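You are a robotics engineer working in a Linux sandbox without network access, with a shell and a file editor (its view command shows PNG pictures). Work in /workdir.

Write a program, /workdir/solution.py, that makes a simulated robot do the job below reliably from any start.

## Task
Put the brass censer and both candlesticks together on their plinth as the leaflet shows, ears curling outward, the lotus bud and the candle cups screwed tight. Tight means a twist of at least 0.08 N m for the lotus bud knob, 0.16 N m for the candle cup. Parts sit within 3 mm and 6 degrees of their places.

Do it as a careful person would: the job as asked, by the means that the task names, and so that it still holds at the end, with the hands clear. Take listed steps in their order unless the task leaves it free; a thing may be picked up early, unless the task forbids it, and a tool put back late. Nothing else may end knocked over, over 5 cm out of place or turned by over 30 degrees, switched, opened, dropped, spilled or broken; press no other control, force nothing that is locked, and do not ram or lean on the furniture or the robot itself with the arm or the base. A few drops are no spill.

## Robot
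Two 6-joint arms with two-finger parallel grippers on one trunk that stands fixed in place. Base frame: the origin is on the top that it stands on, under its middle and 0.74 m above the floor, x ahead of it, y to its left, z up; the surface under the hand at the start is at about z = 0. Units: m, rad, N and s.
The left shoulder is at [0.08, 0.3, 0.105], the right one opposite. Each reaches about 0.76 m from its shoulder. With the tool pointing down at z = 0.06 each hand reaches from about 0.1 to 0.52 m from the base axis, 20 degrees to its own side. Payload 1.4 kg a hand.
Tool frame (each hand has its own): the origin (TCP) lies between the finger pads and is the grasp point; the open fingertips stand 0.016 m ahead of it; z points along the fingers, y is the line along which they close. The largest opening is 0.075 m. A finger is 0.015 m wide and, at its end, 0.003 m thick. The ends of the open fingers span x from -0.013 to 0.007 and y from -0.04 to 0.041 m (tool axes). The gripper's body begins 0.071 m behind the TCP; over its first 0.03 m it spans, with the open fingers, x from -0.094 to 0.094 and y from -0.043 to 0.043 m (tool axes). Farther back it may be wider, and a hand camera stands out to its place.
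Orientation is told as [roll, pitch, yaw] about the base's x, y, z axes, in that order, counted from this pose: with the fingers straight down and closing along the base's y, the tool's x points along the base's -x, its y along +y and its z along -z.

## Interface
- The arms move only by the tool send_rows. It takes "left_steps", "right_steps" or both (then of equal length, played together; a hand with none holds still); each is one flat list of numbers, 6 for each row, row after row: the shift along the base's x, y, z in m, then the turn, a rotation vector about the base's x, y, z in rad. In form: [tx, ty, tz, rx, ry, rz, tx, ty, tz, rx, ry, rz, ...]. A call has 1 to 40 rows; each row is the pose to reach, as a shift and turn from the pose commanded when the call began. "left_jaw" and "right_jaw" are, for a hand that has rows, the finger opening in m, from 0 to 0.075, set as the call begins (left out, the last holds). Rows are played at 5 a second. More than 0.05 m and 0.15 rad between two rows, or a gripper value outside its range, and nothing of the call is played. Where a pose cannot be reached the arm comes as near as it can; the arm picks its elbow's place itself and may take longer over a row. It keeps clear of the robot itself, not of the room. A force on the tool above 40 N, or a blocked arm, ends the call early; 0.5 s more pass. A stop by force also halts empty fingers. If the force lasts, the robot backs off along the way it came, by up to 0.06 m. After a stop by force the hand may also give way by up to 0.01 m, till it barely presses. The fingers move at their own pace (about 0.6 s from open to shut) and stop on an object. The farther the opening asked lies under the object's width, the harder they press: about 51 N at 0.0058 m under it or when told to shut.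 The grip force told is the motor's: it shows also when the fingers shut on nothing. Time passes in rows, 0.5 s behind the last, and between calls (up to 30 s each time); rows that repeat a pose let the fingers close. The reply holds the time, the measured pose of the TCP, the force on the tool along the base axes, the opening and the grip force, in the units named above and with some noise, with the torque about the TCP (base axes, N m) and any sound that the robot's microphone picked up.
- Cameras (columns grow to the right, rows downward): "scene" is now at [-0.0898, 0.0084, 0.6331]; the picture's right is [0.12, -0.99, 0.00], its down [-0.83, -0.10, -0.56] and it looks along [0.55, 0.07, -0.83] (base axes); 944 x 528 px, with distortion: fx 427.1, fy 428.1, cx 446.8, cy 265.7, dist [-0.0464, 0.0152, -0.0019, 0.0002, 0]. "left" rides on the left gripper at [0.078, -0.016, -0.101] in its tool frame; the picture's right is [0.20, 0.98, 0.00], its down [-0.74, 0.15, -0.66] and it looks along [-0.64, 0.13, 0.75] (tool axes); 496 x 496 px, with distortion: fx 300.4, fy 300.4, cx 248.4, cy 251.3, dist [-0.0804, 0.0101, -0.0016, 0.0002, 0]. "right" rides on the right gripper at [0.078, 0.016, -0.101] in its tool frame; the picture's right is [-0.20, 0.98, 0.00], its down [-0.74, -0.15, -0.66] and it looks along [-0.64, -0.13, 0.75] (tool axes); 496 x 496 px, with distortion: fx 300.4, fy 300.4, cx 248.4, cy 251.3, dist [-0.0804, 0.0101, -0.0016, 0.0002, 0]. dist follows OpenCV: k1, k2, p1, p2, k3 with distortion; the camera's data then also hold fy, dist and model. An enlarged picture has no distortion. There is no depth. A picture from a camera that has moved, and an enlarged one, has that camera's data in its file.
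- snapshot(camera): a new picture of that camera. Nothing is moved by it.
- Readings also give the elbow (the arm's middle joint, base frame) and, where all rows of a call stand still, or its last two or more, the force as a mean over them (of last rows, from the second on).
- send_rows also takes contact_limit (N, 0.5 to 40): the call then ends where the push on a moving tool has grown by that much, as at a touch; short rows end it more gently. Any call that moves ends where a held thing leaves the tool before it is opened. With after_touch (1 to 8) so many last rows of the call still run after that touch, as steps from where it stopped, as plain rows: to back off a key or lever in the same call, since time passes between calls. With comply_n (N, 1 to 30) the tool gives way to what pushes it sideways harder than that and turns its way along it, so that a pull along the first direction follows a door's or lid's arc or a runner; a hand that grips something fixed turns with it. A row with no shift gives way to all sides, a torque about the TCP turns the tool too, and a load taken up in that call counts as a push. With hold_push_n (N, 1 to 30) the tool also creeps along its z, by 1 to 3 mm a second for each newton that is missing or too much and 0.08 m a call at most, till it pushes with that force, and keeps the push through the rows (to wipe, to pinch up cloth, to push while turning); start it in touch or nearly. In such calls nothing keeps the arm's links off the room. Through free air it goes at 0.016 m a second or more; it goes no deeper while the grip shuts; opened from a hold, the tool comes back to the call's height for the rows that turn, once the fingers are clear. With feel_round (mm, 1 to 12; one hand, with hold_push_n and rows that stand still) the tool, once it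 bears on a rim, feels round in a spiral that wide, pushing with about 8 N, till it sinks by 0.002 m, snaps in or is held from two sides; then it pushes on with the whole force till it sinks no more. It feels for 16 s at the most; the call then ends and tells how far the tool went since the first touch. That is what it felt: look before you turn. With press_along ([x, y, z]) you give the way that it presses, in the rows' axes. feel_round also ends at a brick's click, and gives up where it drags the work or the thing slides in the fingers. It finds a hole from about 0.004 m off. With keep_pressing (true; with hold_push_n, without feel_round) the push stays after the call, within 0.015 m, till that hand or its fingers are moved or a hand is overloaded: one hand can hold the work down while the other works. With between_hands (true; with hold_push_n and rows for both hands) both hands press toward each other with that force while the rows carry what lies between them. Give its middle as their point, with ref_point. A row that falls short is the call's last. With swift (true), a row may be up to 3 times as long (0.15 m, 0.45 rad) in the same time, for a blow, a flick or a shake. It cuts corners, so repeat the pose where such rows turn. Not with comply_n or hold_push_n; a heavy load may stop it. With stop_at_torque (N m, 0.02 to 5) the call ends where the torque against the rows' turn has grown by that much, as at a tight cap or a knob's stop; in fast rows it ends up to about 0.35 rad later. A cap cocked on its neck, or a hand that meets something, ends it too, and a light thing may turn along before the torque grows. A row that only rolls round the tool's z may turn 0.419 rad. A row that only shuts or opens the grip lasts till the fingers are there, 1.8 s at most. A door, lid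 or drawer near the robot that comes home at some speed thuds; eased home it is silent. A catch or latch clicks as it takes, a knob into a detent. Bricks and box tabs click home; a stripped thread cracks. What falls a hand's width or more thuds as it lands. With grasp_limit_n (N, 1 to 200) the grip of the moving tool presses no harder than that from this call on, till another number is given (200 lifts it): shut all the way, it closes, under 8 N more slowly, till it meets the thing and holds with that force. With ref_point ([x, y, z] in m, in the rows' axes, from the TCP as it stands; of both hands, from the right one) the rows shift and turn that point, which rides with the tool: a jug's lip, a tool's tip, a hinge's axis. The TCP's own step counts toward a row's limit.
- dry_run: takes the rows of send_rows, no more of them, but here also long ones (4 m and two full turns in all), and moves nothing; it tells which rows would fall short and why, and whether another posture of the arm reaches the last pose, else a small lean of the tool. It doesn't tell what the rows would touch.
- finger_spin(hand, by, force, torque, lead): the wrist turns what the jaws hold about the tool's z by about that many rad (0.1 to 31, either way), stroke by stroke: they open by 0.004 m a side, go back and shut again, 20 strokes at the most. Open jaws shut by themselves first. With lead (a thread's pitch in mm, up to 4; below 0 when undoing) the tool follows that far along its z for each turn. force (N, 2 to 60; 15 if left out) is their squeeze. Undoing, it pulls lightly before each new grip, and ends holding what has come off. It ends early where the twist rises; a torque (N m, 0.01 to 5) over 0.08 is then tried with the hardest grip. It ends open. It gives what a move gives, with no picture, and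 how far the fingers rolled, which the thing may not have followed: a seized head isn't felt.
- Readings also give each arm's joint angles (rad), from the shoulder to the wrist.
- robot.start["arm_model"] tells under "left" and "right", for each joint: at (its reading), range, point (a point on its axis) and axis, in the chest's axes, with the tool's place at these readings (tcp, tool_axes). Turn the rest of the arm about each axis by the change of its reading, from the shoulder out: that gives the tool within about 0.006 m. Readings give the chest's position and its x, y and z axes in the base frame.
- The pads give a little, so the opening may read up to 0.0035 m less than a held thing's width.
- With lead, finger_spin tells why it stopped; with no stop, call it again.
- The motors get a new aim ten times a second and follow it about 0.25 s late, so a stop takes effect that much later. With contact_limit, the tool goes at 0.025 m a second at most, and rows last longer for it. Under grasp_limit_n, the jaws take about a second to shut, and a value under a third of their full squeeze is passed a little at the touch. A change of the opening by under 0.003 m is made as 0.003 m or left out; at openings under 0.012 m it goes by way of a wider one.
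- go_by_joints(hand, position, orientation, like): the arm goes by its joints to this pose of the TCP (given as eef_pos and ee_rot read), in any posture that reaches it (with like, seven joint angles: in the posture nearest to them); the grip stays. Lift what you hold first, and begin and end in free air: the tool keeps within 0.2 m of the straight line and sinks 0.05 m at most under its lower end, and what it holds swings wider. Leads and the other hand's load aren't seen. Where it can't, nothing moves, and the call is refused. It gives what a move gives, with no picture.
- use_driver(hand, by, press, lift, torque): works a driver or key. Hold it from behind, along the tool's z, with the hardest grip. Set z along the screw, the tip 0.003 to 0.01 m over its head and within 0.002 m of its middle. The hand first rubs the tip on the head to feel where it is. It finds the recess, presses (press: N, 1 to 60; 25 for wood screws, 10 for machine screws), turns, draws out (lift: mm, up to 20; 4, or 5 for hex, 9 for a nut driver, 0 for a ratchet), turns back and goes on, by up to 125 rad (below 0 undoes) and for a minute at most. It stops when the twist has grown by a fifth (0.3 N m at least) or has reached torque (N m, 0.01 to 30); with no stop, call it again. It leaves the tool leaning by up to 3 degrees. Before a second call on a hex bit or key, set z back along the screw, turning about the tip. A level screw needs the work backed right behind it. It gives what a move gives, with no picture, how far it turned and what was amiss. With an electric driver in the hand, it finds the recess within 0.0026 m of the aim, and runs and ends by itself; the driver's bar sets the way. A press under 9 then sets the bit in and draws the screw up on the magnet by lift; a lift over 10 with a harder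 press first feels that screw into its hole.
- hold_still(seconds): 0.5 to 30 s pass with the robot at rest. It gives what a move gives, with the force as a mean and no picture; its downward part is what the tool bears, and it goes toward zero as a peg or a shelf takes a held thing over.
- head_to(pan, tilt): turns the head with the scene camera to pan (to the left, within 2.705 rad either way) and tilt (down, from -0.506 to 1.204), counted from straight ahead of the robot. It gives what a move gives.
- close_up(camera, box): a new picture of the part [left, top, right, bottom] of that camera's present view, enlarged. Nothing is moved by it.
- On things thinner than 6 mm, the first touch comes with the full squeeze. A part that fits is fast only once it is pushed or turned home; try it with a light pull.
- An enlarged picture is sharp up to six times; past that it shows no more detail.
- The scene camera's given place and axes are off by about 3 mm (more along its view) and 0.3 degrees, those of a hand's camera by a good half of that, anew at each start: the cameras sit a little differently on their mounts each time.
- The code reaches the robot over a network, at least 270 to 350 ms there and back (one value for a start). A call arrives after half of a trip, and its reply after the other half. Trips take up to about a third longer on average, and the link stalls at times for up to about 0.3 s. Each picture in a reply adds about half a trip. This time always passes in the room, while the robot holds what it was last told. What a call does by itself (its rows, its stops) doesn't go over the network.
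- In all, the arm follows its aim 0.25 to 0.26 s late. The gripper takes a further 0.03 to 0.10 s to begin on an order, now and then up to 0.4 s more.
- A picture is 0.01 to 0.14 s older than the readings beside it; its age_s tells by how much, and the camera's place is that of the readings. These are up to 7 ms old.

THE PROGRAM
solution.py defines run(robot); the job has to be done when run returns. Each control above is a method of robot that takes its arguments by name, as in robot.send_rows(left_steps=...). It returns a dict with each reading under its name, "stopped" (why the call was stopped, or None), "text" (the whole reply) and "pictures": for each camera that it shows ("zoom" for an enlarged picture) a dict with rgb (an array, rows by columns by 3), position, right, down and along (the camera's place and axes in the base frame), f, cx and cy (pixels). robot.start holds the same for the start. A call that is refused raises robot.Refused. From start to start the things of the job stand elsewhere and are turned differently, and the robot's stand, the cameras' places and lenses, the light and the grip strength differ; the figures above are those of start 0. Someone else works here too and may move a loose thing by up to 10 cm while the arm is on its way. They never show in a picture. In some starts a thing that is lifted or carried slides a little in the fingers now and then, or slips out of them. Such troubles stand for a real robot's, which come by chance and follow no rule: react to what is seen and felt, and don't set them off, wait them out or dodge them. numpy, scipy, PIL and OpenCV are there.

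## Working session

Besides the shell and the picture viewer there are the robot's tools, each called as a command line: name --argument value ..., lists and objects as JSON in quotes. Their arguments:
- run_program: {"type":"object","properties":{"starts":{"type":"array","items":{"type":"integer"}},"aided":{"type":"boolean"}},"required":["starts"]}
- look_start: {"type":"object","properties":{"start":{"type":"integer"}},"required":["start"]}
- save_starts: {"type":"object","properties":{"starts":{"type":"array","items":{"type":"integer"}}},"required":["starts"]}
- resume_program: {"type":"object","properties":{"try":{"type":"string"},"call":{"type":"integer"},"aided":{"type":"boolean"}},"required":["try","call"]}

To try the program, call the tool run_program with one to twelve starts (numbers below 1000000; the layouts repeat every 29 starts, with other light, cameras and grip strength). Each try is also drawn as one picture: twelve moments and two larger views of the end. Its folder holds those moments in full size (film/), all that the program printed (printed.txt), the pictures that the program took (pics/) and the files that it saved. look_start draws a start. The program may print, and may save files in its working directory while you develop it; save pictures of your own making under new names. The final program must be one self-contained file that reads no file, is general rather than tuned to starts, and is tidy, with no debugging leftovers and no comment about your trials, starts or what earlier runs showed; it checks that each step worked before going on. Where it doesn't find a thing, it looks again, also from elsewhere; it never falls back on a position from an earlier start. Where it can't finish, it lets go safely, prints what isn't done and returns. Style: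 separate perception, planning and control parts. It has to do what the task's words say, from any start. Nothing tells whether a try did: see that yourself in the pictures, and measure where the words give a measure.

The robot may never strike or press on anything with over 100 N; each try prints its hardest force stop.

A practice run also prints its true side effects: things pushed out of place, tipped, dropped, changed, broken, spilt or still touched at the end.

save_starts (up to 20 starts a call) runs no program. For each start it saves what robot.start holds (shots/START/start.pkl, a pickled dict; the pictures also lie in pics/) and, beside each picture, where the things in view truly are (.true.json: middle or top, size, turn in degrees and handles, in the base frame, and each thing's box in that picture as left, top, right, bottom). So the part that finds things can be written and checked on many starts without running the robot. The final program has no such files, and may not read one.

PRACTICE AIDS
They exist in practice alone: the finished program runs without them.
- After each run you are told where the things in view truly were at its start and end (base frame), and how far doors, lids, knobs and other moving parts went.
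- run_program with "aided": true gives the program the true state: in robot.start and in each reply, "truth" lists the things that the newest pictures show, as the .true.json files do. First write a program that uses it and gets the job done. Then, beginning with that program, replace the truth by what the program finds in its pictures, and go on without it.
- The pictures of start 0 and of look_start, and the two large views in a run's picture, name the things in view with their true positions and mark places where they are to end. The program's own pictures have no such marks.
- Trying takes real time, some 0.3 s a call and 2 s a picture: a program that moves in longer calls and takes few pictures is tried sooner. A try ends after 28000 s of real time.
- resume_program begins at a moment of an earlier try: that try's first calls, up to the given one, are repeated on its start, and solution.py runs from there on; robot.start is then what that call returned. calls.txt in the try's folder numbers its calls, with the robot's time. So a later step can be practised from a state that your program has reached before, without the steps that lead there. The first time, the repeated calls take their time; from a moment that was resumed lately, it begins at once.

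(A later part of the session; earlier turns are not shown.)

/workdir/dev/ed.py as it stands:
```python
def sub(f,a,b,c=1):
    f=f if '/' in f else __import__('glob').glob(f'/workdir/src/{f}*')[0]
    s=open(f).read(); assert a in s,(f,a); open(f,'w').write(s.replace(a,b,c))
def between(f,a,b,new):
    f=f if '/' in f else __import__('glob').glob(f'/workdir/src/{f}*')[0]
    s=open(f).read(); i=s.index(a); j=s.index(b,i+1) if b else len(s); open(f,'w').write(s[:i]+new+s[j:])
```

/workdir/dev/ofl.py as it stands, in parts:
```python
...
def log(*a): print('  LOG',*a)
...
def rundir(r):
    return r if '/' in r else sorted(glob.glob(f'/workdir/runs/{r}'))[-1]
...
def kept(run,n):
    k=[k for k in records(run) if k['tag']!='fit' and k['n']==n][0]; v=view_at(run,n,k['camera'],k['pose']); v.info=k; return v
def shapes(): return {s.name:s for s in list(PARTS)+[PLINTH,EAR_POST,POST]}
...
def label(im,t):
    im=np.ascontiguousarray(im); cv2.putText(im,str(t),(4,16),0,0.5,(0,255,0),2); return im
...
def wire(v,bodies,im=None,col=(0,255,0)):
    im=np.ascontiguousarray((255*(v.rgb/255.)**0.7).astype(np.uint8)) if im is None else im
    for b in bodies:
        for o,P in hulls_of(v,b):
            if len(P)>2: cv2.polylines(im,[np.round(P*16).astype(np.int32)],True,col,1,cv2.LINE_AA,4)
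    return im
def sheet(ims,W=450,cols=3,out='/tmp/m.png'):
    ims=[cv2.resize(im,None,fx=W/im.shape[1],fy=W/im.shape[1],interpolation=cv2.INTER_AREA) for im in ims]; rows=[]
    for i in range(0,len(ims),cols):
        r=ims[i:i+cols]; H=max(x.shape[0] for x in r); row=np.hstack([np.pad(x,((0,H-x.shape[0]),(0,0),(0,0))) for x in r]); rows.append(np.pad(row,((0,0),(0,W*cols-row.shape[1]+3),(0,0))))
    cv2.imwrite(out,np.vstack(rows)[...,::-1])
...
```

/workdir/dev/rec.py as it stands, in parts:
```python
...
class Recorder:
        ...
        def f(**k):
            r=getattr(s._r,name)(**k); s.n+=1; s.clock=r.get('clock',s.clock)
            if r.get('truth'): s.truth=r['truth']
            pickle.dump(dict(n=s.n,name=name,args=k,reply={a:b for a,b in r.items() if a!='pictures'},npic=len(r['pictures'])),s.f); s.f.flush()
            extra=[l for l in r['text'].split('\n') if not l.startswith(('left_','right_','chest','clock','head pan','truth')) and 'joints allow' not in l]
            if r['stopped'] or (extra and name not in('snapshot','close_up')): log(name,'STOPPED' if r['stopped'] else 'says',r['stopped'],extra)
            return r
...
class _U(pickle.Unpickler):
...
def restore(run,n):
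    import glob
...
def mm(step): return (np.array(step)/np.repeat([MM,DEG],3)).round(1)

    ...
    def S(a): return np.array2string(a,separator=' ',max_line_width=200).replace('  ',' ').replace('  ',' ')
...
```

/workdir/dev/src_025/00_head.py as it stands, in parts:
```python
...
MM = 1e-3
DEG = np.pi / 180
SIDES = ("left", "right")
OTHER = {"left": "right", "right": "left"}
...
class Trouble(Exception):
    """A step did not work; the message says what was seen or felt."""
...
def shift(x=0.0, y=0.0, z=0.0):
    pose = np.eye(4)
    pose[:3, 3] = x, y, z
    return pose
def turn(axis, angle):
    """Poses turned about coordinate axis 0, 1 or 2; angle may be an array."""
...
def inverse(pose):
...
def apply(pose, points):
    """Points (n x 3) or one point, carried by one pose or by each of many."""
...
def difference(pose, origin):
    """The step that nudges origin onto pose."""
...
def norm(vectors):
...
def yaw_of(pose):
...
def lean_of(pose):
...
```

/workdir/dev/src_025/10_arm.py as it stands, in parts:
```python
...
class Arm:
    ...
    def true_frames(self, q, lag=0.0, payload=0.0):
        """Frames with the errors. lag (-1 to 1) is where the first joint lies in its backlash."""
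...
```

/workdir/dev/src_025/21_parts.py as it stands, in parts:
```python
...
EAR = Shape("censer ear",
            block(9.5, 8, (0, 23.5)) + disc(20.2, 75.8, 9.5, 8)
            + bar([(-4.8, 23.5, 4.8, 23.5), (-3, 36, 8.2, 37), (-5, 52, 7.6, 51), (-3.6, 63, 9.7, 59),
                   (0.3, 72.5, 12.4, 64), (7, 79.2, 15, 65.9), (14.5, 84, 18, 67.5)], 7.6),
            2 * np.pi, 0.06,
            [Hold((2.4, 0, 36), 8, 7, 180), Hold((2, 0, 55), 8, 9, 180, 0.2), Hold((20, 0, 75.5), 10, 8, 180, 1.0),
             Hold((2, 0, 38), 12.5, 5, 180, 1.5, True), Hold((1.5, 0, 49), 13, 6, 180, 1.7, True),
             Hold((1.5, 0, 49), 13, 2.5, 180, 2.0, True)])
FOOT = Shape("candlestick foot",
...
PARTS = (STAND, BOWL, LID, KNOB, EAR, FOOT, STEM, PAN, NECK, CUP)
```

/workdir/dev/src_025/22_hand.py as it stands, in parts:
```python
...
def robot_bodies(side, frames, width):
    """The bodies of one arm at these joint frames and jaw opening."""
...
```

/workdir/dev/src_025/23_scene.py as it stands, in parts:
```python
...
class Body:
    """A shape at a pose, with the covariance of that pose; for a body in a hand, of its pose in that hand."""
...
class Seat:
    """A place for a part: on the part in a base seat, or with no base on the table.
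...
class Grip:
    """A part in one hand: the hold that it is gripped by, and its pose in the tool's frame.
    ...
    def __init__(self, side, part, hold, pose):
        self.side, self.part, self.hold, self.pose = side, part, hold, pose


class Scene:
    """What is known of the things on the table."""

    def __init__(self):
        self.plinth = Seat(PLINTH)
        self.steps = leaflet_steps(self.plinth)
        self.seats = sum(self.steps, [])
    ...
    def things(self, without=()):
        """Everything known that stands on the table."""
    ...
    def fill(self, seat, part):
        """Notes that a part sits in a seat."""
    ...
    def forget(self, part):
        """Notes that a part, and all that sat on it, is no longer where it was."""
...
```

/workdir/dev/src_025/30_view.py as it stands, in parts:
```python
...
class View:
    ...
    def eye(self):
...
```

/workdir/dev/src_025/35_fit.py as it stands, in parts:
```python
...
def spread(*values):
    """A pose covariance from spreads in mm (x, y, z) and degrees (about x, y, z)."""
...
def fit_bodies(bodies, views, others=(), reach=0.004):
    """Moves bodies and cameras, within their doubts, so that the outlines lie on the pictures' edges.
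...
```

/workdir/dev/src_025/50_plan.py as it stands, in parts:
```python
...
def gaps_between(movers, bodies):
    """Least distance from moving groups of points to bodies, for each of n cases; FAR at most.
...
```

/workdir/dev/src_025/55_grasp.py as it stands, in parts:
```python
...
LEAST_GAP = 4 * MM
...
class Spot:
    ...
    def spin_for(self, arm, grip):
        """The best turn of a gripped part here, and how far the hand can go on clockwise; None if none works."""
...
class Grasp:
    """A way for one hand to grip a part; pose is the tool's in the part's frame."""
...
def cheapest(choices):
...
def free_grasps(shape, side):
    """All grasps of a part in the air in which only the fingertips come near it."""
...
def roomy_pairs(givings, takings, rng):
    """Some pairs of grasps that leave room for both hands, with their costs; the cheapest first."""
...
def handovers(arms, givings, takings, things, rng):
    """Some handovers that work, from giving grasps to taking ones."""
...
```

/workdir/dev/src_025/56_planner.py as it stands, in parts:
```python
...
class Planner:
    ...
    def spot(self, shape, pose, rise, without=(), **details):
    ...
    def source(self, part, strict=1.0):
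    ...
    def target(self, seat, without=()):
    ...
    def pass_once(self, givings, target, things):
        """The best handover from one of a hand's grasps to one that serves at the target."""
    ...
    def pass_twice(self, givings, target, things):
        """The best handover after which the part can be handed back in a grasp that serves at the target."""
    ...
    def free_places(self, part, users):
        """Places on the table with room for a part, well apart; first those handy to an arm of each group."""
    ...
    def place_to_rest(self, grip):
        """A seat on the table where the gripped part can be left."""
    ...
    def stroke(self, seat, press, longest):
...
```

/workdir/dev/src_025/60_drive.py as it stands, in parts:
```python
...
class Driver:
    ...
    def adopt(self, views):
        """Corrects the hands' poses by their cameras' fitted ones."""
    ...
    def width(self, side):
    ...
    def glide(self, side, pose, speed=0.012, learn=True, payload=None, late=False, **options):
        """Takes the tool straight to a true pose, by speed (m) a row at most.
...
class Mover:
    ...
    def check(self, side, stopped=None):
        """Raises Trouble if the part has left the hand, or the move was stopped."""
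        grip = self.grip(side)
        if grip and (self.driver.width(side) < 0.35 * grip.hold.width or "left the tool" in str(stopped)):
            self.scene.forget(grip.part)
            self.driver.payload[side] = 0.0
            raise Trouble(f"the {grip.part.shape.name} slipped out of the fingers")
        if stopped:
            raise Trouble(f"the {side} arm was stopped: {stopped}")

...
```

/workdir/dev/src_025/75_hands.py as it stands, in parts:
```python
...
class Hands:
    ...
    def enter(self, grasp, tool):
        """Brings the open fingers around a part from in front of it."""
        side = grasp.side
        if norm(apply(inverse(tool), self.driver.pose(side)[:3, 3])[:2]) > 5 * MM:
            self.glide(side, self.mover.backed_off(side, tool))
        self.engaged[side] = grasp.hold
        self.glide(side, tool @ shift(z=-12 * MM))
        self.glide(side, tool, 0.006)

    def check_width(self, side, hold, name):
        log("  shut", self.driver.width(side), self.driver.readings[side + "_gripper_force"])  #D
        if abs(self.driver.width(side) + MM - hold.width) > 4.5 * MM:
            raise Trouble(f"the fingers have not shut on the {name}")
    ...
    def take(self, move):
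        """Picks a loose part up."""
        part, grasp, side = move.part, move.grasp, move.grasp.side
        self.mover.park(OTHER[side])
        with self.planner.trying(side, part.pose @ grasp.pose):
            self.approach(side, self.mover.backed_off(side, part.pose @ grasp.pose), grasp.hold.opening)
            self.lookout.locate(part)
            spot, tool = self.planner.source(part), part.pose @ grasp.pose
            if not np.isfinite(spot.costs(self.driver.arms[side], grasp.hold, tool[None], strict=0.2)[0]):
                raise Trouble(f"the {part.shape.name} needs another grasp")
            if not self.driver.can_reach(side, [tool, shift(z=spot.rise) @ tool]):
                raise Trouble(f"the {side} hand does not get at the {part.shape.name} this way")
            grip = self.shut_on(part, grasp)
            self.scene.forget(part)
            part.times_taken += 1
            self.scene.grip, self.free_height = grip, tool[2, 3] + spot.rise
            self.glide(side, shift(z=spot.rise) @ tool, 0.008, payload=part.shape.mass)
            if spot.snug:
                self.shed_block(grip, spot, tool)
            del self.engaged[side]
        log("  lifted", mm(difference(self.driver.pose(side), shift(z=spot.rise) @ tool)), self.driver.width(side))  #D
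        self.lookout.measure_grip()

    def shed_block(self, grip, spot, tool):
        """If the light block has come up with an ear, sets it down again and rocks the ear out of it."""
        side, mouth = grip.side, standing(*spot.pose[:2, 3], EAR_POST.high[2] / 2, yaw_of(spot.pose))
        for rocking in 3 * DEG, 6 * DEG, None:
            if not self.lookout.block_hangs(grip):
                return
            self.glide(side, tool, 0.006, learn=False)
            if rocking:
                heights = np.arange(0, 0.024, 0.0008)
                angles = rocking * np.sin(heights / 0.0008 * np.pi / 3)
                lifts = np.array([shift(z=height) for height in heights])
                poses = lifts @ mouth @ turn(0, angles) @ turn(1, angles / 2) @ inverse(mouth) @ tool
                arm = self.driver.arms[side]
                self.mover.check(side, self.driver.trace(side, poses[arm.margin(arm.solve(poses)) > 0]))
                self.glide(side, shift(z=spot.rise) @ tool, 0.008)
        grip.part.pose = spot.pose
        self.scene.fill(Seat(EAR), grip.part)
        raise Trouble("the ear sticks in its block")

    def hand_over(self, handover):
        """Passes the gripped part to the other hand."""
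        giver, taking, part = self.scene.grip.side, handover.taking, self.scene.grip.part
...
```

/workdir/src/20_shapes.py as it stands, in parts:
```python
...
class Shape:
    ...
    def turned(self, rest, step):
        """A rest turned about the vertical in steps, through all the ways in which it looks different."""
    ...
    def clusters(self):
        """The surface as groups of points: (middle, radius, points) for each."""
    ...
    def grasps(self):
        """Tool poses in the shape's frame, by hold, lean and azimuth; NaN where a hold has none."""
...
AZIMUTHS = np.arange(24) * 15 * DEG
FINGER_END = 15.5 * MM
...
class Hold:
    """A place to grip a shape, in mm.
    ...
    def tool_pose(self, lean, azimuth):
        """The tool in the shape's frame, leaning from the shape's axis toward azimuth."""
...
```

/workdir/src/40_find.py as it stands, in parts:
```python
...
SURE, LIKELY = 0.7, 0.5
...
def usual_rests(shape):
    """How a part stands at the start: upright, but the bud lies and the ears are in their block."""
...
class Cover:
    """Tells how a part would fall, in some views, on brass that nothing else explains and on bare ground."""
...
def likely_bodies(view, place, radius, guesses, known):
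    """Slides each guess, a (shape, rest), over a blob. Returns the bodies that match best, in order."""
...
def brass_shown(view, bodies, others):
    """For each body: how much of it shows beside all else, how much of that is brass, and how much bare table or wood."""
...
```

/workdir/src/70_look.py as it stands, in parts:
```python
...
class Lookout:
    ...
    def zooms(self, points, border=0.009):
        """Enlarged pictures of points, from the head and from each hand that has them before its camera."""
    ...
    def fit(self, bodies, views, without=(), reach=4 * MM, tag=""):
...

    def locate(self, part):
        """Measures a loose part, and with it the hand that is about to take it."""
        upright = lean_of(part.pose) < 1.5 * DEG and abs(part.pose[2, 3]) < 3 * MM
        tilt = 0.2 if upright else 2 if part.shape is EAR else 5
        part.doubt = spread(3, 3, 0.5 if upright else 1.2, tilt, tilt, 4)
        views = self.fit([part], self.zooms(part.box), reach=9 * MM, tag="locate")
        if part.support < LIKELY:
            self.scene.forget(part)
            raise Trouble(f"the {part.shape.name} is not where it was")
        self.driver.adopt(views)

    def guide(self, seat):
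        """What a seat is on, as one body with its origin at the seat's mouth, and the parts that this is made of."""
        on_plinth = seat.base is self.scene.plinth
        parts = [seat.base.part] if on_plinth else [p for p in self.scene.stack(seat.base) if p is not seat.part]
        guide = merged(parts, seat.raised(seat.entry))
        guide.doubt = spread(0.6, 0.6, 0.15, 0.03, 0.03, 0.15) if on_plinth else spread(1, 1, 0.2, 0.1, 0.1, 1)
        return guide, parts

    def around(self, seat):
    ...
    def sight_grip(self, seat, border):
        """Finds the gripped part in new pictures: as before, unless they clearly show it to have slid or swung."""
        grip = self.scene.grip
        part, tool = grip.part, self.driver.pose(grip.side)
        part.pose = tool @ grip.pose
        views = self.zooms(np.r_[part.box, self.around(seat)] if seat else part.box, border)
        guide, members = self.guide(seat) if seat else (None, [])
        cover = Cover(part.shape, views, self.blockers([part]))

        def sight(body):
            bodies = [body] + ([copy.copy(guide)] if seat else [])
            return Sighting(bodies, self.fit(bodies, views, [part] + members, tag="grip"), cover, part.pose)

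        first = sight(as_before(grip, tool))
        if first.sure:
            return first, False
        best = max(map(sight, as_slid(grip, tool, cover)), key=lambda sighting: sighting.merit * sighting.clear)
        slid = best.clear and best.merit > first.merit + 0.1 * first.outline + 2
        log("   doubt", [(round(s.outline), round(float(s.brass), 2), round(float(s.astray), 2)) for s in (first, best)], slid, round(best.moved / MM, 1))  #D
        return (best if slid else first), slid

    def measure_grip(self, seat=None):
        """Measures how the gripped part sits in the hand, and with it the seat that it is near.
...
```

```bash
cd /workdir && grep -v '^$' src/55_grasp.py | tail -n +4; grep -v '^$' src/56_planner.py | tail -n +4
```

```text
LEAST_GAP = 4 * MM
JOINT_MARGIN = 0.035
BACK_OFF = 40 * MM
HOVER = 8 * MM
AZIMUTH_STEP = AZIMUTHS[1]
def strain(arm, q, gaps, strict=1.0):
    """A cost that grows as gaps get narrow and joints near their ends."""
    margin = arm.margin(q)
    cost = (6 * MM / np.maximum(gaps, MM)) ** 2 + 0.04 / np.maximum(margin, 0.01) + 0.1 * q[..., 5] ** 2
    return np.where((gaps >= strict * LEAST_GAP) & (margin >= strict * JOINT_MARGIN), cost, np.inf)
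def clockwise(costs, steps):
    """For each azimuth (the last axis), the costs of it and of the next steps clockwise."""
    return np.array([np.roll(costs, step, -1) for step in range(steps + 1)])
class Spot:
    """A pose that a part is taken from or put at, with what each arm can do there.
    The part goes straight up from it by rise. others gives for each side the bodies of the
    other arm. At a seat the part may be turned to any way in which it looks the same, and
    the hand must be able to give a screwed part its first turn. shunned are the hands and tool
    poses with which something went wrong before. strict scales the gaps and margins asked for.
    """
    def __init__(self, shape, pose, rise, things, others, seat=None, part=None, shunned=(), strict=1.0):
        self.shape, self.pose, self.rise, self.seat, self.part = shape, pose, rise, seat, part
        self.shunned, self.strict = shunned, strict
        self.brushed = [body for body in things if body.shape.holds and norm(body.pose[:2, 3] - pose[:2, 3]) < 0.01]
        self.obstacles = {side: [b for b in things if b not in self.brushed] + others[side] for side in SIDES}
        self.screwed, self.snug = bool(seat and seat.twist), bool(part and post_under(part))
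        every = max(1, round(shape.period / AZIMUTH_STEP)) if seat else len(AZIMUTHS)
        self.turns = np.arange(0, len(AZIMUTHS), every)
        self.tables = {}
    def gaps(self, arm, q, hold, opened):
        return clearance(arm, q, hold.opening if opened else hold.width, self.obstacles[arm.side], None,
                         self.brushed + [Body(self.shape, self.pose)] * opened)
    def costs(self, arm, hold, tools, strict=1.0):
        """Cost of taking or leaving the part with each tool pose; inf where it can't be done.
        The shut hand goes straight up, and the open hand backs off along its fingers, at least half the way.
        """
        stages = [(tools, True), (shift(z=self.rise) @ tools, False), (tools @ shift(z=-BACK_OFF / 2), True)]
        stages += [(shift(z=height) @ tools, False) for height in np.arange(0.02, self.rise - 0.005, 0.025)]
        stages += [(tools @ shift(z=-BACK_OFF), True)]
        costs = np.where((tools[:, 2, 2] < -0.2) & (not (self.snug and hold.slanted)), 0.0, np.inf)
        for poses, _ in stages[:3]:
            live = np.flatnonzero(costs < np.inf)
            costs[live[arm.margin(arm.backward(poses[live])) < -0.1]] = np.inf
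        for poses, opened in stages:
            live, own = np.flatnonzero(costs < np.inf), np.full(len(costs), np.inf)
            q = arm.solve(poses[live], rounds=2)
            reached = arm.margin(q) >= 0
            if reached.any():
                own[live[reached]] = strain(arm, q[reached], self.gaps(arm, q[reached], hold, opened), strict)
            costs = np.maximum(costs, np.minimum(own, 3) if poses is stages[-1][0] else own)
        weight = np.cross(self.pose[:3, :3] @ (self.shape.centre - hold.point), self.shape.mass * GRAVITY * UP)
        costs += np.nan_to_num(10 * abs(tools[:, :3, 1] @ weight))
        if self.seat:
            sight = unit(apply(inverse(tools), self.pose[:3, 3]) - LENS * [1, arm.sign, 1]) @ (LENS_AXIS * [1, arm.sign, 1])
            costs += np.nan_to_num(np.arccos(np.minimum(sight, 1)) / (27 * DEG)) ** 6
        for side, tool in self.shunned:
            if side == arm.side:
                apart = norm(tools[:, :3, 3] - tool[:3, 3])
                costs += 1.0 * (apart < 0.04) + 3 * (apart + 0.05 * abs(tools - tool)[:, :3, :3].max((1, 2)) < 0.03)
        return costs
    def with_first_turn(self, costs):
        """Costs by azimuth, with those of going on clockwise from there if the part is screwed."""
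        if not self.screwed:
            return costs
        return np.min([clockwise(costs, steps).max(0) + extra for steps, extra in ((2, 3), (4, 0.4), (7, 0))], 0)
    def table(self, arm):
        """Cost of each grasp, by hold, lean and azimuth."""
        if arm.side not in self.tables:
            costs = np.array([hold.cost + self.costs(arm, hold, (self.pose @ grasps).reshape(-1, 4, 4), self.strict)
                              for hold, grasps in zip(self.shape.holds, self.shape.grasps)])
            costs = self.with_first_turn(costs.reshape(self.shape.grasps.shape[:3]))
            self.tables[arm.side] = (np.min([np.roll(costs, -k, 2) for k in self.turns], 0)
                                     + 0.25 * (LEANS[:, None] - 27 * DEG) ** 2)
        return self.tables[arm.side]
    def grasp(self, side, costs, flat_index):
        index = np.unravel_index(flat_index, costs.shape)
        return Grasp(side, self.shape.holds[index[0]], self.shape.grasps[index], costs[index])
    def grasps(self, arm):
        """All grasps that work here."""
        costs = self.table(arm)
        return [self.grasp(arm.side, costs, index) for index in np.flatnonzero(np.isfinite(costs))]
    def spin_for(self, arm, grip):
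        """The best turn of a gripped part here, and how far the hand can go on clockwise; None if none works."""
        costs = self.costs(arm, grip.hold, self.pose @ turn(2, AZIMUTHS) @ inverse(grip.pose), strict=0.4)
        reach = np.cumprod(np.isfinite(clockwise(costs, 8)), 0).sum(0) - 1
        total = self.with_first_turn(costs)
        best = self.turns[total[self.turns].argmin()]
        return (AZIMUTHS[best], reach[best] * AZIMUTH_STEP) if np.isfinite(total[best]) else None
class Grasp:
    """A way for one hand to grip a part; pose is the tool's in the part's frame."""
    def __init__(self, side, hold, pose, cost=0.0):
        self.side, self.hold, self.pose, self.cost = side, hold, pose, cost
def direct_grasp(arms, source, target):
    """The cheapest grasp that serves at both spots; None if there is none."""
    grasps = []
    for side, arm in arms.items():
        near = max(norm(spot.pose[:2, 3] - arm.base[:2]) for spot in (source, target)) < 0.74
        if near and np.isfinite(source.table(arm)).any():
            costs = source.table(arm) + target.table(arm)
            grasps.append(source.grasp(side, costs, costs.argmin()))
    return cheapest(grasps)
def cheapest(choices):
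    return min((c for c in choices if c and np.isfinite(c.cost)), key=lambda choice: choice.cost, default=None)
class Stroke:
    """A way to turn a seated part: a grasp at azimuth 0, and the azimuths to come in at, begin at and end at."""
    def __init__(self, grasp, entry, begin, end, cost):
        self.grasp, self.entry, self.begin, self.end, self.cost = grasp, entry, begin, end, cost
def best_stroke(arm, spot, press, longest):
    """The best stroke of one arm that can press down with press (N), of longest steps at most."""
    hold, grasps = spot.shape.holds[0], spot.shape.grasps[0]
    tools = (spot.pose @ grasps).reshape(-1, 4, 4)
    q = arm.solve(tools, rounds=2)
    live = np.flatnonzero((arm.margin(q) > 0) & (tools[:, 2, 2] < -0.2))
    if not len(live):
        return None
    q = q[live]
    aims = q + arm.lead(q, np.zeros(3), -press * UP)
    robot = [body for body in spot.obstacles[arm.side] if body.shape.look == "robot"]
    pressable = (arm.margin(aims) > 0.015) & (clearance(arm, aims, hold.width, robot) > 2 * LEAST_GAP)
    costs = np.full(len(tools), np.inf)
    costs[live] = np.where(pressable, strain(arm, q, spot.gaps(arm, q, hold, True)), np.inf)
    costs, entries = costs.reshape(grasps.shape[:2]), spot.costs(arm, hold, tools).reshape(grasps.shape[:2])
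    strokes = []
    for steps in range(2, longest + 1):
        ways_in = clockwise(entries, steps)
        total = clockwise(costs, steps).max(0) + 0.3 * ways_in.min(0) + 2 * LEANS[:, None] ** 2 + 25 / steps
        lean, begin = np.unravel_index(total.argmin(), total.shape)
        azimuths = (begin - np.array([ways_in[:, lean, begin].argmin(), 0, steps])) * AZIMUTH_STEP
        strokes.append(Stroke(Grasp(arm.side, hold, grasps[lean, 0]), *azimuths, total.min()))
    return cheapest(strokes)
class Handover:
    """A part passes from one hand to the other, with the giving tool at a pose in the air."""
    def __init__(self, giving, taking, tool, cost):
        self.giving, self.taking, self.tool, self.cost = giving, taking, tool, cost
def hand_gaps(pairs):
    """Least gaps between two hands at one part, as the second comes in and the first leaves."""
    gaps = np.empty(len(pairs))
    for holds in {(a.hold, b.hold) for a, b in pairs}:
        chosen = [i for i, (a, b) in enumerate(pairs) if (a.hold, b.hold) == holds]
        first, second = (np.array([pairs[i][k].pose for i in chosen]) for k in (0, 1))
        giver, taker = pairs[0][0].side, pairs[0][1].side
        stages = [stage for back in (shift(), shift(z=-BACK_OFF / 2), shift(z=-BACK_OFF))
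                  for stage in ((first, holds[0].width, second @ back, holds[1].opening),
                                (first @ back, holds[0].opening, second, holds[1].width))]
        gaps[chosen] = np.min([gaps_between(sum(hand_movers(taker, b, b_width), []), hand_bodies(giver, a, a_width))
                               for a, a_width, b, b_width in stages], 0)
    return gaps
def free_grasps(shape, side):
    """All grasps of a part in the air in which only the fingertips come near it."""
    grasps = []
    for hold, poses in zip(shape.holds, shape.grasps):
        poses = poses[:, hold.fits].reshape(-1, 4, 4)
        gaps = np.min([gaps_between(hand_movers(side, poses @ shift(z=-back), hold.opening)[1], [Body(shape, shift())])
                       for back in (0, BACK_OFF / 2)], 0)
        grasps += [Grasp(side, hold, pose, hold.cost + (6 * MM / gap) ** 2) for pose, gap in zip(poses, gaps) if gap > LEAST_GAP]
    return grasps
def roomy_pairs(givings, takings, rng):
    """Some pairs of grasps that leave room for both hands, with their costs; the cheapest first."""
    pairs = list(itertools.product(givings, takings))
    pairs = [pairs[i] for i in rng.permutation(len(pairs))[:1000]]
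    return sorted([(a, b, a.cost + b.cost + (10 * MM / gap) ** 2) for (a, b), gap in zip(pairs, hand_gaps(pairs))
                   if gap > 1.5 * LEAST_GAP], key=lambda pair: pair[2])
def handovers(arms, givings, takings, things, rng):
    """Some handovers that work, from giving grasps to taking ones."""
    pairs = roomy_pairs(givings, takings, rng)[:60]
    if not pairs:
        return []
    giver, taker = arms[pairs[0][0].side], arms[pairs[0][1].side]
    q = rng.uniform([0.3, -0.7, 0.9, -0.6, 0.5, -1.8], [1.4, 0.6, 2.4, 1.4, 2.6, 1.8], (30000, 6))
    tools = giver.forward(q)
    q = q[(abs(tools[:, :3, 3] - [0.33, 0, 0.28]) < [0.1, 0.13, 0.06]).all(1) & (tools[:, 2, 2] < 0.2)]
    which = rng.integers(0, len(pairs), len(q))
    tools = giver.frames(q, giver.true_links)[6]
    reaching = tools @ np.array([inverse(a.pose) @ b.pose for a, b, _ in pairs])[which]
    margins = np.min([arm.margin(arm.solve(poses @ shift(z=-back), rounds=1))
                      for arm, poses in ((giver, tools), (taker, reaching)) for back in (0, BACK_OFF)], 0)
    costs = np.array([cost for _, _, cost in pairs])[which] + 0.3 / np.maximum(margins, 1e-3) + reaching[:, 2, 2]
    kept = [i for i in np.argsort(costs)[:80] if margins[i] > 0.12]
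    if not kept:
        return []
    q, other = q[kept], taker.solve(reaching[kept], rounds=2)
    for arm, own, far_arm, far in ((giver, q, taker, other), (taker, other, giver, q)):
        limbs = robot_bodies(far_arm.side, far_arm.frames(far, far_arm.true_links), 0.0)[3:]
        costs[kept] += strain(arm, own, clearance(arm, own, 0.03, things + limbs) / 3)
    return [Handover(*pairs[which[i]][:2], tools[i], costs[i]) for i in kept if np.isfinite(costs[i])]
def parked(arm):
    """Joint angles with the hand out to its side, above all parts."""
    heading = 1.3 * arm.sign
    return arm.backward(tool_pose([*arm.base[:2] + 0.34 * turn(2, heading)[:2, 0], 0.27], heading, 0.7))
def best_lookout(arm, lens, mount, eye, places, weights, scene, rng):
    """The raised posture in which the head (at eye) and the hand's camera see the most weight of places.
    Returns that weight, the posture, and the middle of what the head sees.
    """
    q = rng.uniform([-2.2, -1.2, 0.8, 0, 0.3, -1.9], [2.2, 0.9, 2.9, 1.45, 2.8, 1.9], (6000, 6))
    tools = arm.forward(q)
    q = q[(abs(tools[:, 2, 3] - scene.floor() - 0.1) < 0.06) & (tools[:, 2, 2] < -0.5) & (tools[:, 0, 3] > 0)][:400]
    q = q[clearance(arm, q, WIDE_OPEN, scene.things(), floor=scene.floor()) > 0.025][:150]
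    lens, choices = copy.copy(lens), [(0.0, parked(arm), places[weights.argmax()])]
    for angles in q:
        frames = arm.true_frames(angles)
        bodies, lens.pose = robot_bodies(arm.side, frames, WIDE_OPEN), frames[6] @ mount
        by_head = weights * ~hidden(eye, places, bodies, 8 * MM)
        seen = np.maximum(0.7 * by_head, weights * well_seen(lens, places, bodies[3:])).sum()
        choices.append((seen, angles, np.average(places, 0, by_head + 1e-9)))
    return max(choices, key=lambda choice: choice[0])
def best_watch(arm, lens, mount, width, subjects, things, rival, busy, floor, rng):
    """The posture in which an idle hand's camera best shows some bodies; None if none does.
    It is to look level, and across the sight of the other hand's camera at rival. busy has the
    other arm's bodies in each posture that it is to take; the first is the one to see past.
    """
    point = subjects[0].pose[:3, 3]
    q = rng.uniform([-1.5, -1.0, 0.6, -0.6, 0.3, -1.9], [2.4, 1.3, 2.8, 1.45, 2.8, 1.9], (40000, 6))
    tools = arm.forward(q)
    local, sights = apply(inverse(tools @ mount), point), point - apply(tools, mount[:3, 3])
    merits = (norm(np.cross(unit(sights), unit(point - rival))) * norm(unit(sights)[:, :2])
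              / (1 + (norm(sights) / 0.45) ** 4))
    merits *= ((norm(local[:, :2]) < 0.6 * local[:, 2]) & (norm(tools[:, :2, 3] - point[:2]) > 0.13)
               & (tools[:, 2, 3] > 0.1) & (tools[:, 2, 2] < -0.3) & (tools[:, 0, 3] > 0.05))
    kept = np.argsort(-merits * rng.uniform(0.3, 1, len(q)))[:400]
    kept = kept[merits[kept] > 0]
    kept = kept[clearance(arm, q[kept], width, things + subjects + sum(busy, []), floor=floor) > 0.034][:40]
    choices = [(0.03, None)]
    for index in kept:
        frames = arm.true_frames(q[index])
        view = lens.zoomed(frames[6] @ mount, point, 0.16)
        others = subjects + things + busy[0] + robot_bodies(arm.side, frames, width)[:3]
        outlines = [Outline(view, body, [other for other in others if other is not body], 120) for body in subjects]
        shares = [min(1.0, 1.4 * len(outline) / outline.whole) for outline in outlines]
        choices.append((merits[index] * shares[0] * shares[1] ** 0.5, q[index]))
    return max(choices, key=lambda choice: choice[0])[1]
class Move:
    """A part is taken with a grasp, to go to a seat; with no seat, to a place where it lies better."""
    def __init__(self, part, grasp, seat, cost=0.0):
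        self.part, self.grasp, self.seat, self.cost, self.tries = part, grasp, seat, cost, 0
class Planner:
    """Chooses which part goes next, with which hand and grasp, and by what way."""
    EASY, HARD, DETOUR = 7.0, 13.0, 3.0
    def __init__(self, arms, scene, rng):
        self.arms, self.scene, self.rng, self.shunned = arms, scene, rng, []
    @contextlib.contextmanager
    def trying(self, side, tool):
        """Shuns a hand's tool pose from now on if there is trouble with it."""
        self.shunned.append((side, tool))
        yield
        self.shunned.pop()
    def spot(self, shape, pose, rise, without=(), **details):
        others = {OTHER[side]: robot_bodies(side, arm.frames(parked(arm)), WIDE_OPEN)
                  for side, arm in self.arms.items()}
        return Spot(shape, pose, rise, self.scene.things(without), others, shunned=self.shunned, **details)
    def source(self, part, strict=1.0):
        spot = self.spot(part.shape, part.pose, 35 * MM, [part], part=part, strict=strict)
        spot.rise = max([spot.rise] + [body.box[:, 2].max() - part.pose[2, 3] + HOVER for body in spot.brushed])
        return spot
    def target(self, seat, without=()):
        return self.spot(seat.shape, seat.pose, seat.entry + HOVER, without, seat=seat)
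    def blocks(self, part, seat):
        """Whether a loose part is in the way of what goes into a seat."""
        poses = np.array([seat.raised(height) for height in np.linspace(0, seat.entry + HOVER, 4)])
        return gaps_between([(poses, seat.shape.clusters[0], 0.0)], [part]).min() < 2 * MM
    def next_move(self, seats):
        """The first move toward filling one of the seats, which all take the same shape."""
        parts = [part for part in self.scene.loose if part.shape is seats[0].shape]
        for part in self.scene.loose:
            if blocked := [seat for seat in seats if self.blocks(part, seat)]:
                parts, seats = [part], [seat for seat in blocked if seat.shape is part.shape]
        if not parts:
            raise Trouble(f"no {seats[0].shape.name} is to be seen")
        sources, target = [self.source(part) for part in parts], functools.cache(self.target)
        pairs = [(source, target(seat, (source.part,) * int(norm(source.pose[:2, 3] - seat.pose[:2, 3]) < 0.16)))
                 for source in sources for seat in seats]
        direct = {pair: direct_grasp(self.arms, *pair) for pair in pairs}
        cost = {(a, b): direct[a, b].cost if direct[a, b] else 20 + 5 * norm(a.pose[:3, 3] - b.pose[:3, 3])
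                for a, b in pairs}
        def with_twin(pair):
            return 1.001 * cost[pair] + sum(cost[a, b] for a, b in pairs if a is not pair[0] and b.seat is not pair[1].seat)
        moves = []
        for source, target in sorted(pairs, key=with_twin):
            grasp = direct[source, target]
            moves.append(grasp and Move(source.part, grasp, target.seat, grasp.cost))
            if not grasp or grasp.cost > self.EASY:
                moves.append(self.by_relay(source, target))
                if not moves[-1] or moves[-1].cost > self.HARD:
                    moves.append(self.by_handover(source, target))
            if (move := cheapest(moves)) and move.cost < self.HARD:
                return move
        move = cheapest(moves + [self.out_of_a_corner(part, seats) for part in parts])
        if not move:
            raise Trouble(f"no hand can get at the {parts[0].shape.name}")
        return move
    def out_of_a_corner(self, part, seats):
        """A move that only sees to getting hold of a part, however narrowly."""
        source = self.source(part, 0.35)
        grasps = [grasp for arm in self.arms.values() for grasp in source.grasps(arm)]
        seat = min(seats, key=lambda seat: norm(seat.pose[:2, 3] - part.pose[:2, 3]), default=None)
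        extra = self.HARD * (1 + part.times_taken + source.snug)
        return cheapest([Move(part, grasp, seat, grasp.cost + extra + self.rng.random()) for grasp in grasps])
    def by_relay(self, source, target):
        """A move to a place on the table where the part stands and can be gripped anew."""
        if source.shape is EAR:
            return None
        users = [[arm for arm in self.arms.values() if np.isfinite(spot.table(arm)).any()] for spot in (source, target)]
        best = None
        for place in self.free_places(source.part, users)[:10] if all(users) else ():
            for rest in source.shape.turned(np.eye(4), 60 * DEG):
                seat = Seat(source.shape, offset=shift(*place) @ rest)
                first = direct_grasp(self.arms, source, self.target(seat, [source.part]))
                second = first and direct_grasp(self.arms, self.spot(source.shape, seat.pose, 35 * MM, [source.part]),
                                                target)
                if second:
                    best = cheapest([best, Move(source.part, first, seat, first.cost + second.cost + self.DETOUR)])
            if best and best.cost < self.EASY + self.DETOUR:
                break
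        return best
    def by_handover(self, source, target):
        """A move that passes the part from hand to hand, once if that will do."""
        things = self.scene.things([source.part])
        for way in self.pass_once, self.pass_twice, self.pass_twice:
            if handover := cheapest([way(source.grasps(arm), target, things) for arm in self.arms.values()]):
                return Move(source.part, handover.giving, target.seat, handover.cost + self.DETOUR)
        return None
    def handover(self, grip, seat):
        """The next handover that the gripped part needs to reach a seat; None if repeated draws find none."""
        case = [Grasp(grip.side, grip.hold, inverse(grip.pose))], self.target(seat), self.scene.things()
        return next(filter(None, (way(*case) for way in [self.pass_once] * 3 + [self.pass_twice] * 4)), None)
    def pass_once(self, givings, target, things):
        """The best handover from one of a hand's grasps to one that serves at the target."""
        takings = target.grasps(self.arms[OTHER[givings[0].side]]) if givings else []
        return cheapest(handovers(self.arms, givings, takings, things, self.rng))
    def pass_twice(self, givings, target, things):
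        """The best handover after which the part can be handed back in a grasp that serves at the target."""
        takings = target.grasps(self.arms[givings[0].side]) if givings else []
        if not takings:
            return None
        between = [taking for _, taking, _ in roomy_pairs(givings, free_grasps(target.shape, OTHER[givings[0].side]), self.rng)]
        onward = handovers(self.arms, list(dict.fromkeys(between)), takings, things, self.rng)
        between = [Grasp(back.giving.side, back.giving.hold, back.giving.pose, back.cost) for back in onward]
        return cheapest(handovers(self.arms, givings, between, things, self.rng))
    def free_places(self, part, users):
        """Places on the table with room for a part, well apart; first those handy to an arm of each group."""
        places = level_grid((0.05, 0.52), (-0.7, 0.7), 0.02, 0.0).reshape(-1, 3)
        places = places[(places[:, :2] @ self.scene.table[:, :2].T + self.scene.table[:, 2]).max(1) < 0]
        room = np.min([body.shape.distance(apply(inverse(body.pose), places + 0.015 * UP))
                       for body in self.scene.things([part]) + [POST_BODY]], 0) - part.shape.high[0]
        costs = (0.03 / np.maximum(room, MM)) ** 2
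        for arms in users:
            costs += np.min([((norm(places[:, :2] - arm.base[:2]) - 0.35) / 0.15) ** 4 for arm in arms], 0)
        chosen = []
        for index in np.argsort(costs):
            if room[index] > 0.012 and all(norm(places[index] - other) > 0.05 for other in chosen):
                chosen.append(places[index])
        return chosen
    def place_to_rest(self, grip):
        """A seat on the table where the gripped part can be left."""
        shape, arm = grip.part.shape, self.arms[grip.side]
        places = self.free_places(grip.part, [[arm], [arm], [self.arms[OTHER[grip.side]]]])[:12]
        lowest = sorted(shape.rests, key=lambda rest: apply(rest, shape.centre)[2])[:2]
        for rest, place in itertools.product(lowest + [np.eye(4)] if shape is EAR else [np.eye(4)] + lowest, places):
            for pose in self.rng.permutation(shape.turned(rest, 30 * DEG)):
                seat = Seat(shape, offset=shift(*place) @ pose)
                room = gaps_between([(seat.pose[None], shape.clusters[0], 0.0)], self.scene.things())[0]
                if room > 0.01 and self.target(seat).spin_for(arm, grip):
                    return seat
        raise Trouble(f"there is no place to set the {shape.name} down")
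    def stroke(self, seat, press, longest):
        spot = self.spot(seat.shape, seat.pose, 0.0, [seat.part])
        return cheapest([best_stroke(arm, spot, press, longest) for arm in self.arms.values()])
```

```bash
cd /workdir && python3 - <<'EOF'
exec(open('/workdir/dev/ed.py').read())
# E
sub('60','''        """Raises Trouble if the part has left the hand, or the move was stopped."""
        grip = self.grip(side)
        if grip and (self.driver.width(side) < 0.35 * grip.hold.width or "left the tool" in str(stopped)):
            self.scene.forget(grip.part)
            self.driver.payload[side] = 0.0
''','''        """Raises Trouble if the gripped part has left its hand, or an arm's move was stopped."""
        grip, let_slip = self.scene.grip, self.grip(side) and "left the tool" in str(stopped)
        if let_slip or (grip and self.driver.width(grip.side) < 0.35 * grip.hold.width):
            self.scene.forget(grip.part)
            self.driver.payload[grip.side] = 0.0
''')
# C
sub('21','''             Hold((1.5, 0, 49), 13, 2.5, 180, 2.0, True)])''','''             Hold((1.5, 0, 49), 13, 2.5, 180, 2.0, True), Hold((0, 0, 12), 8, 6, 180, 1.0),
             Hold((0, 0, 15), 9.5, 2.5, 180, 2.4, True)])''')
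sub('55','''def roomy_pairs(givings, takings, rng):
    """Some pairs of grasps that leave room for both hands, with their costs; the cheapest first."""''','''def roomy_pairs(givings, takings, room, rng):
    """Some pairs of grasps that leave room (m) between the hands, with their costs; the cheapest first."""''')
sub('55',"if gap > 1.5 * LEAST_GAP], key","if gap > room], key")
sub('55',"def handovers(arms, givings, takings, things, rng):","def handovers(arms, givings, takings, things, room, rng):")
sub('55',"pairs = roomy_pairs(givings, takings, rng)[:60]","pairs = roomy_pairs(givings, takings, room, rng)[:60]")
sub('56',"cheapest([way(source.grasps(arm), target, things) for arm in self.arms.values()]):","cheapest([way(source.grasps(arm), target, things, 2 * LEAST_GAP) for arm in self.arms.values()]):")
sub('56',"self.target(seat), self.scene.things()\n","self.target(seat), self.scene.things(), LEAST_GAP\n")
sub('56',"def pass_once(self, givings, target, things):","def pass_once(self, givings, target, things, room):")
sub('56',"return cheapest(handovers(self.arms, givings, takings, things, self.rng))","return cheapest(handovers(self.arms, givings, takings, things, room, self.rng))")
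between('56',"    def pass_twice(self, givings, target, things):","    def free_places(","""    def pass_twice(self, givings, target, things, room):
        \"\"\"The best handover after which the part can be handed back in a grasp that serves at the target.\"\"\"
        takings = target.grasps(self.arms[givings[0].side]) if givings else []
        if not takings:
            return None
        pairs = roomy_pairs(givings, free_grasps(target.shape, OTHER[givings[0].side]), room, self.rng)
        between = list(dict.fromkeys(taking for _, taking, _ in pairs))
        onward = handovers(self.arms, between, takings, things, 2 * LEAST_GAP, self.rng)
        between = [Grasp(back.giving.side, back.giving.hold, back.giving.pose, back.cost) for back in onward]
        return cheapest(handovers(self.arms, givings, between, things, room, self.rng))

""")
# D
between('56',"    def place_to_rest(self, grip):","    def stroke(",'''    def place_to_rest(self, grip):
        """A seat on the table where the gripped part can be left: as it stands or lies, or else as it is held."""
        shape, arm = grip.part.shape, self.arms[grip.side]
        places = self.free_places(grip.part, [[arm], [arm], [self.arms[OTHER[grip.side]]]])[:12]
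        held = [tool_pose([0, 0, 0], 0, tilt) @ turn(2, roll) @ grip.pose for tilt in (0, 0.5, 1) for roll in (0, 1.5, -1.5)]
        held = [shift(*-apply(pose, shape.centre)[:2], -apply(pose, shape.corners)[:, 2].min()) @ pose for pose in held]
        lying, held = (sorted(rests, key=lambda rest: apply(rest, shape.centre)[2]) for rests in (shape.rests, held))
        rests = lying[:2] + [np.eye(4)] if shape is EAR else [np.eye(4)] + lying[:2]
        for rest, place in itertools.product(rests + held, places):
            for pose in self.rng.permutation(shape.turned(rest, 30 * DEG)):
                seat = Seat(shape, offset=shift(*place) @ pose)
                room = gaps_between([(seat.pose[None], shape.clusters[0], 0.0)], self.scene.things())[0]
                if room > 0.01 and self.target(seat).spin_for(arm, grip):
                    return seat
        raise Trouble(f"there is no place to set the {shape.name} down")

''')
# enter
sub('75','''        self.glide(side, tool @ shift(z=-12 * MM))
        self.glide(side, tool, 0.006)
''','''        self.glide(side, tool @ shift(z=-12 * MM))
        for _ in range(3):
            self.glide(side, tool, 0.006)
            if norm(difference(self.driver.pose(side), tool)[:3]) < 1.8 * MM:
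                break
''')
# take
between('75',"            if spot.snug:\n                self.shed_block","    def shed_block(",'''            log("  lifted", mm(difference(self.driver.pose(side), shift(z=spot.rise) @ tool)), self.driver.width(side))  #D
            self.lookout.measure_grip()
            self.mend_slide(grip, spot)
            if spot.snug:
                self.shed_block(grip, spot, tool)
            del self.engaged[side]

    def mend_slide(self, grip, spot):
        """If a part slid in the fingers as it was lifted: lifts it higher, or sets it back if it is barely held."""
        side, here = grip.side, self.driver.pose(grip.side)
        *aside, lift = (grip.part.pose - spot.pose)[:3, 3]
        if lift > spot.rise - 7 * MM:
            return
        log("SLID", np.round(aside, 4), round(lift, 4), round(grip.bite, 4))  #D
        in_line = norm(np.array(aside)) < 3 * MM or lift < 0.018 or not spot.snug
        if in_line and (grip.bite < 5 * MM or (spot.snug and lift < 0.018)):
            self.glide(side, shift(z=-max(lift, 0)) @ here, 0.004, learn=False)
            grip.part.pose = spot.pose
            self.scene.fill(Seat(spot.shape), grip.part)
            raise Trouble(f"the {spot.shape.name} slid in the fingers")
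        self.free_height = here[2, 3] + spot.rise - lift
        self.glide(side, shift(z=spot.rise - lift) @ here, 0.006)

''')
sub('23','''        self.side, self.part, self.hold, self.pose = side, part, hold, pose
''','''        self.side, self.part, self.hold, self.pose = side, part, hold, pose

    @property
    def bite(self):
        """How far the part reaches in between the pads."""
        x, y, z = apply(self.pose, self.part.shape.clusters[0][2]).T
        inward = np.min([FINGER_END - z, 7 * MM - x, x + 7 * MM + 0.8 * (FINGER_END - z)], 0)
        return inward[abs(y) > self.hold.width / 2 - 2.5 * MM].max(initial=0.0)
''')
# B
between('70',"    def locate(self, part):","    def guide(self, seat):",'''    def locate(self, part):
        """Measures a loose part, and with it the hand that is about to take it."""
        upright = lean_of(part.pose) < 1.5 * DEG and abs(part.pose[2, 3]) < 3 * MM
        tilt = 0.2 if upright else 2 if part.shape is EAR else 5
        views, centre, fits = self.zooms(part.box), shift(*apply(part.pose, part.shape.centre)), []
        for yaw in 0, -10, 10, -20, 20:
            probe = Body(part.shape, centre @ turn(2, yaw * DEG) @ inverse(centre) @ part.pose,
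                         spread(3, 3, 0.5 if upright else 1.2, tilt, tilt, 4))
            fitted = self.fit([probe], views, [part], 9 * MM, "locate")
            fits.append((probe.support + 0.02 * (not yaw), probe.pose, fitted))
            if probe.support > SURE + 0.1 or (upright and not part.shape.period):
                break
        part.support, part.pose, views = max(fits, key=lambda fit: fit[0])
        if part.support < LIKELY:
            self.scene.forget(part)
            raise Trouble(f"the {part.shape.name} is not where it was")
        self.driver.adopt(views)

''')
EOF
cat > /tmp/b.py <<'EOF'
exec(open('/workdir/dev/ofl.py').read())
for sh in PARTS:
    for i,h in enumerate(sh.holds):
        b=[Grip('left',Body(sh,np.eye(4)),h,inverse(h.tool_pose(l*DEG,a))).bite/MM for l in (0,30,60,90,-30) for a in AZIMUTHS[h.fits][:2]]
        print(sh.name[-5:],i,np.round(b,1))
EOF
python3 /tmp/b.py; grep -h "at grasp" runs/025_*/log.txt | sed 's/.*\[\(.*\)\]$/\1/' | python3 -c "
import sys,numpy as np
A=np.array([[float(x) for x in l.split()] for l in sys.stdin]); print(len(A),np.percentile(np.linalg.norm(A[:,:3],axis=1),[10,50,75,90,99]))"
```

```text
stand 0 [11.4 12.5 11.  11.2 10.5 11.5 13.  13.  12.6 11.7]
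 bowl 0 [ 8.5  8.5  7.8  7.6  7.9  7.7  9.5  9.5 11.1 11.1]
r lid 0 [ 7.8  7.7  6.6  5.5  7.2  6.2  7.   8.8  8.  10.1]
s bud 0 [10.2 10.7 11.3 12.7 10.4 11.  10.  10.  11.4 10.7]
r ear 0 [25.9 14.4 21.8 25.1 13.9 25.8 11.8 11.3 11.5 10.3]
r ear 1 [20.2 12.6 15.8 16.9 13.  21.   7.2 15.5 20.4  7.9]
r ear 2 [12.1 12.5 13.1 12.7 13.3 11.4 12.7 11.2 10.7 12. ]
r ear 3 [11.  11.  25.7 25.7 10.4 11.1  8.6  8.8  8.1  9.1]
r ear 4 [11.  11.  21.7 21.7 11.7 11.7  9.8  9.8  9.3  9.3]
r ear 5 [11.  11.  19.9 19.9 10.9 11.1  6.3  6.3  8.4  8.4]
r ear 6 [34.9 12.  26.2 33.6 12.3 18.2  9.3 10.7  9.3  9.3]
r ear 7 [11.  11.  29.4 29.4 10.2  9.4  6.5  6.5  9.3  9.3]
 foot 0 [ 5.2  9.9 29.4 30.1  7.7  8.4  8.8  9.3  3.5  3. ]
 foot 1 [ 5.2  9.9 23.6 24.3  8.1  8.8  8.8  9.3  3.9  3.4]
 foot 2 [ 5.2  9.9 18.8 19.   8.8  9.5  8.6  8.6  4.7  4.2]
 foot 3 [ 9.7  9.7  8.   8.6  8.4  7.9 10.7  9.7 11.  10.1]
 stem 0 [7.5 7.5 6.1 6.8 7.4 6.8 8.5 8.5 9.7 9.5]
 stem 1 [10.4 10.4 10.7 12.5 10.   9.8 12.  12.  11.3 10.6]
p pan 0 [ 9.   9.   7.4  8.   8.1  7.3 10.   9.8 11.4 10.5]
 neck 0 [10.9 11.1  9.   9.6  9.6  9.2 12.5 12.1 10.6  9.7]
 neck 1 [14.3 14.9 12.8 14.  14.  14.6  6.   6.   7.   8. ]
e cup 0 [12.1 11.8  9.1 10.8 10.4 10.  12.  12.  11.2 10.5]
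e cup 1 [12.3 12.9 10.3 12.3 12.2 11.7 12.7 11.1 11.2  9.5]
172 [0.52509934 1.05825834 1.61089813 2.30040438 4.78861085]
```

```bash
cd /workdir && python3 - <<'EOF'
exec(open('/workdir/dev/ed.py').read())
sub('70','''        guide, members = self.guide(seat) if seat else (None, [])
        cover = Cover(''','''        self.mover.check(grip.side)
        guide, members = self.guide(seat) if seat else (None, [])
        cover = Cover(''')
EOF
cat > /tmp/f.py <<'EOF'
exec(open('/workdir/dev/ofl.py').read())
d=rundir('025_start19'); ims=[]; J=restore('025_start19',int(sorted(glob.glob(d+'/ck_*.pkl'),key=lambda f:int(f.split('_')[-1][:-4]))[0].split('_')[-1][:-4]))
for n in (70,108,179):
    v=kept(d,n); k=v.info; S=shapes()
    known=[Body(S[a],p) for a,p in k['bodies'] if a in S]
    for s in SIDES: a=J.driver.arms[s]; known+=robot_bodies(s,a.true_frames(k['qs'][s]),0.075)
    B=likely_bodies(v,k['place'],k['radius'],[(sh,r) for sh in PARTS for r in usual_rests(sh)],known)
    print(n,v.camera,k['place'],k['radius'])
    for b in B:
        b.doubt=spread(4,4,1.5,.3,.3,10); fit_bodies([b],[v],known,3*MM); print('  ',b.shape.name,b.pose[:2,3],round(yaw_of(b.pose)/DEG),round(b.support,2),round(b.shown,2),np.round(brass_shown(v,[b],known)[0],2))
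    ims.append(label(upright(v,wire(v,B[:1],wire(v,[b for b in known if b.shape.look=='robot'],col=(255,0,0)))),n))
sheet(ims,330,3)
EOF
python3 /tmp/f.py; grep -E "blob|lookout" runs/025_start19/log.txt | grep -E "None|stand|lookout" | cut -c1-110 | awk 'NR<14 || /stand/'
```

```text
70 scene [ 0.0969 -0.166   0.02  ] 0.04950074192809728
   censer stand [ 0.1026 -0.1696] 146 0.51 1.0 [1.   0.89 0.08]
   censer lid [ 0.1095 -0.1749] 2 0.36 1.0 [1.   0.95 0.02]
   censer stand [ 0.1043 -0.1682] 137 0.38 1.0 [1.   0.86 0.11]
   candlestick foot [ 0.1129 -0.1771] 0 0.22 1.0 [0.75 0.94 0.02]
   censer ear [ 0.0895 -0.1871] 60 0.33 1.0 [1. 1. 0.]
   censer ear [ 0.1247 -0.1569] 147 0.54 1.0 [1. 1. 0.]
108 right [ 0.0957 -0.1739  0.02  ] 0.05961849184217741
   censer stand [ 0.1044 -0.1683] 146 0.48 1.0 [1.   0.93 0.04]
   candlestick foot [ 0.1146 -0.1688] 2 0.28 1.0 [0.75 0.96 0.01]
   censer lid [ 0.1124 -0.17  ] 0 0.35 1.0 [1.   0.96 0.01]
   censer stand [ 0.104  -0.1687] 138 0.39 1.0 [1.   0.9  0.06]
   drip pan [ 0.1023 -0.1712] -1 0.3 1.0 [1.   0.79 0.16]
   lotus bud [ 0.0646 -0.1712] 138 0.39 1.0 [1.   0.99 0.01]
179 scene [ 0.0964 -0.1654  0.02  ] 0.05016816855819094
   censer stand [ 0.1023 -0.1697] 145 0.56 1.0 [1.   0.9  0.07]
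   censer lid [ 0.1092 -0.1748] 0 0.37 1.0 [1.   0.95 0.02]
   censer stand [ 0.1041 -0.1682] 137 0.37 1.0 [1.   0.86 0.11]
   candlestick foot [ 0.1127 -0.1769] -1 0.22 1.0 [0.75 0.94 0.02]
   censer ear [ 0.1245 -0.1567] 146 0.55 1.0 [1. 1. 0.]
   censer ear [ 0.0895 -0.187 ] 61 0.32 1.0 [1. 1. 0.]
[70 117s]   blob scene [ 0.097 -0.166  0.02 ] 0.05 None
[77 117s]   blob scene [ 0.185 -0.428  0.02 ] 0.031 None
[86 134s]   blob scene [ 0.096 -0.164  0.02 ] 0.046 None
[86 134s]   lookout right 76.7 of 228.4 [ 0.25 -0.61  0.03]
[90 144s]   blob scene [ 0.116 -0.183  0.02 ] 0.039 None
[94 144s]   lookout left 73.4 of 136.5 [0.3  0.64 0.03]
[100 163s]   lookout right 18.7 of 52.7 [ 0.12 -0.19  0.03]
[106 178s]   blob scene [ 0.096 -0.166  0.02 ] 0.044 None
[108 178s]   blob right [ 0.096 -0.174  0.02 ] 0.06 None
[108 178s]   lookout left 13.3 of 33.3 [0.21 0.6  0.03]
[113 196s]   lookout right 3.4 of 12.0 [ 0.27 -0.32  0.03]
[119 211s]   blob scene [ 0.097 -0.164  0.02 ] 0.049 None
[120 211s]   lookout right 2.4 of 8.8 [ 0.26 -0.65  0.03]
[506 1001s]   blob left [ 0.113 -0.164  0.02 ] 0.05 ('censer stand', array([ 0.102 , -0.1708, -0.    ]), 0.74,
```

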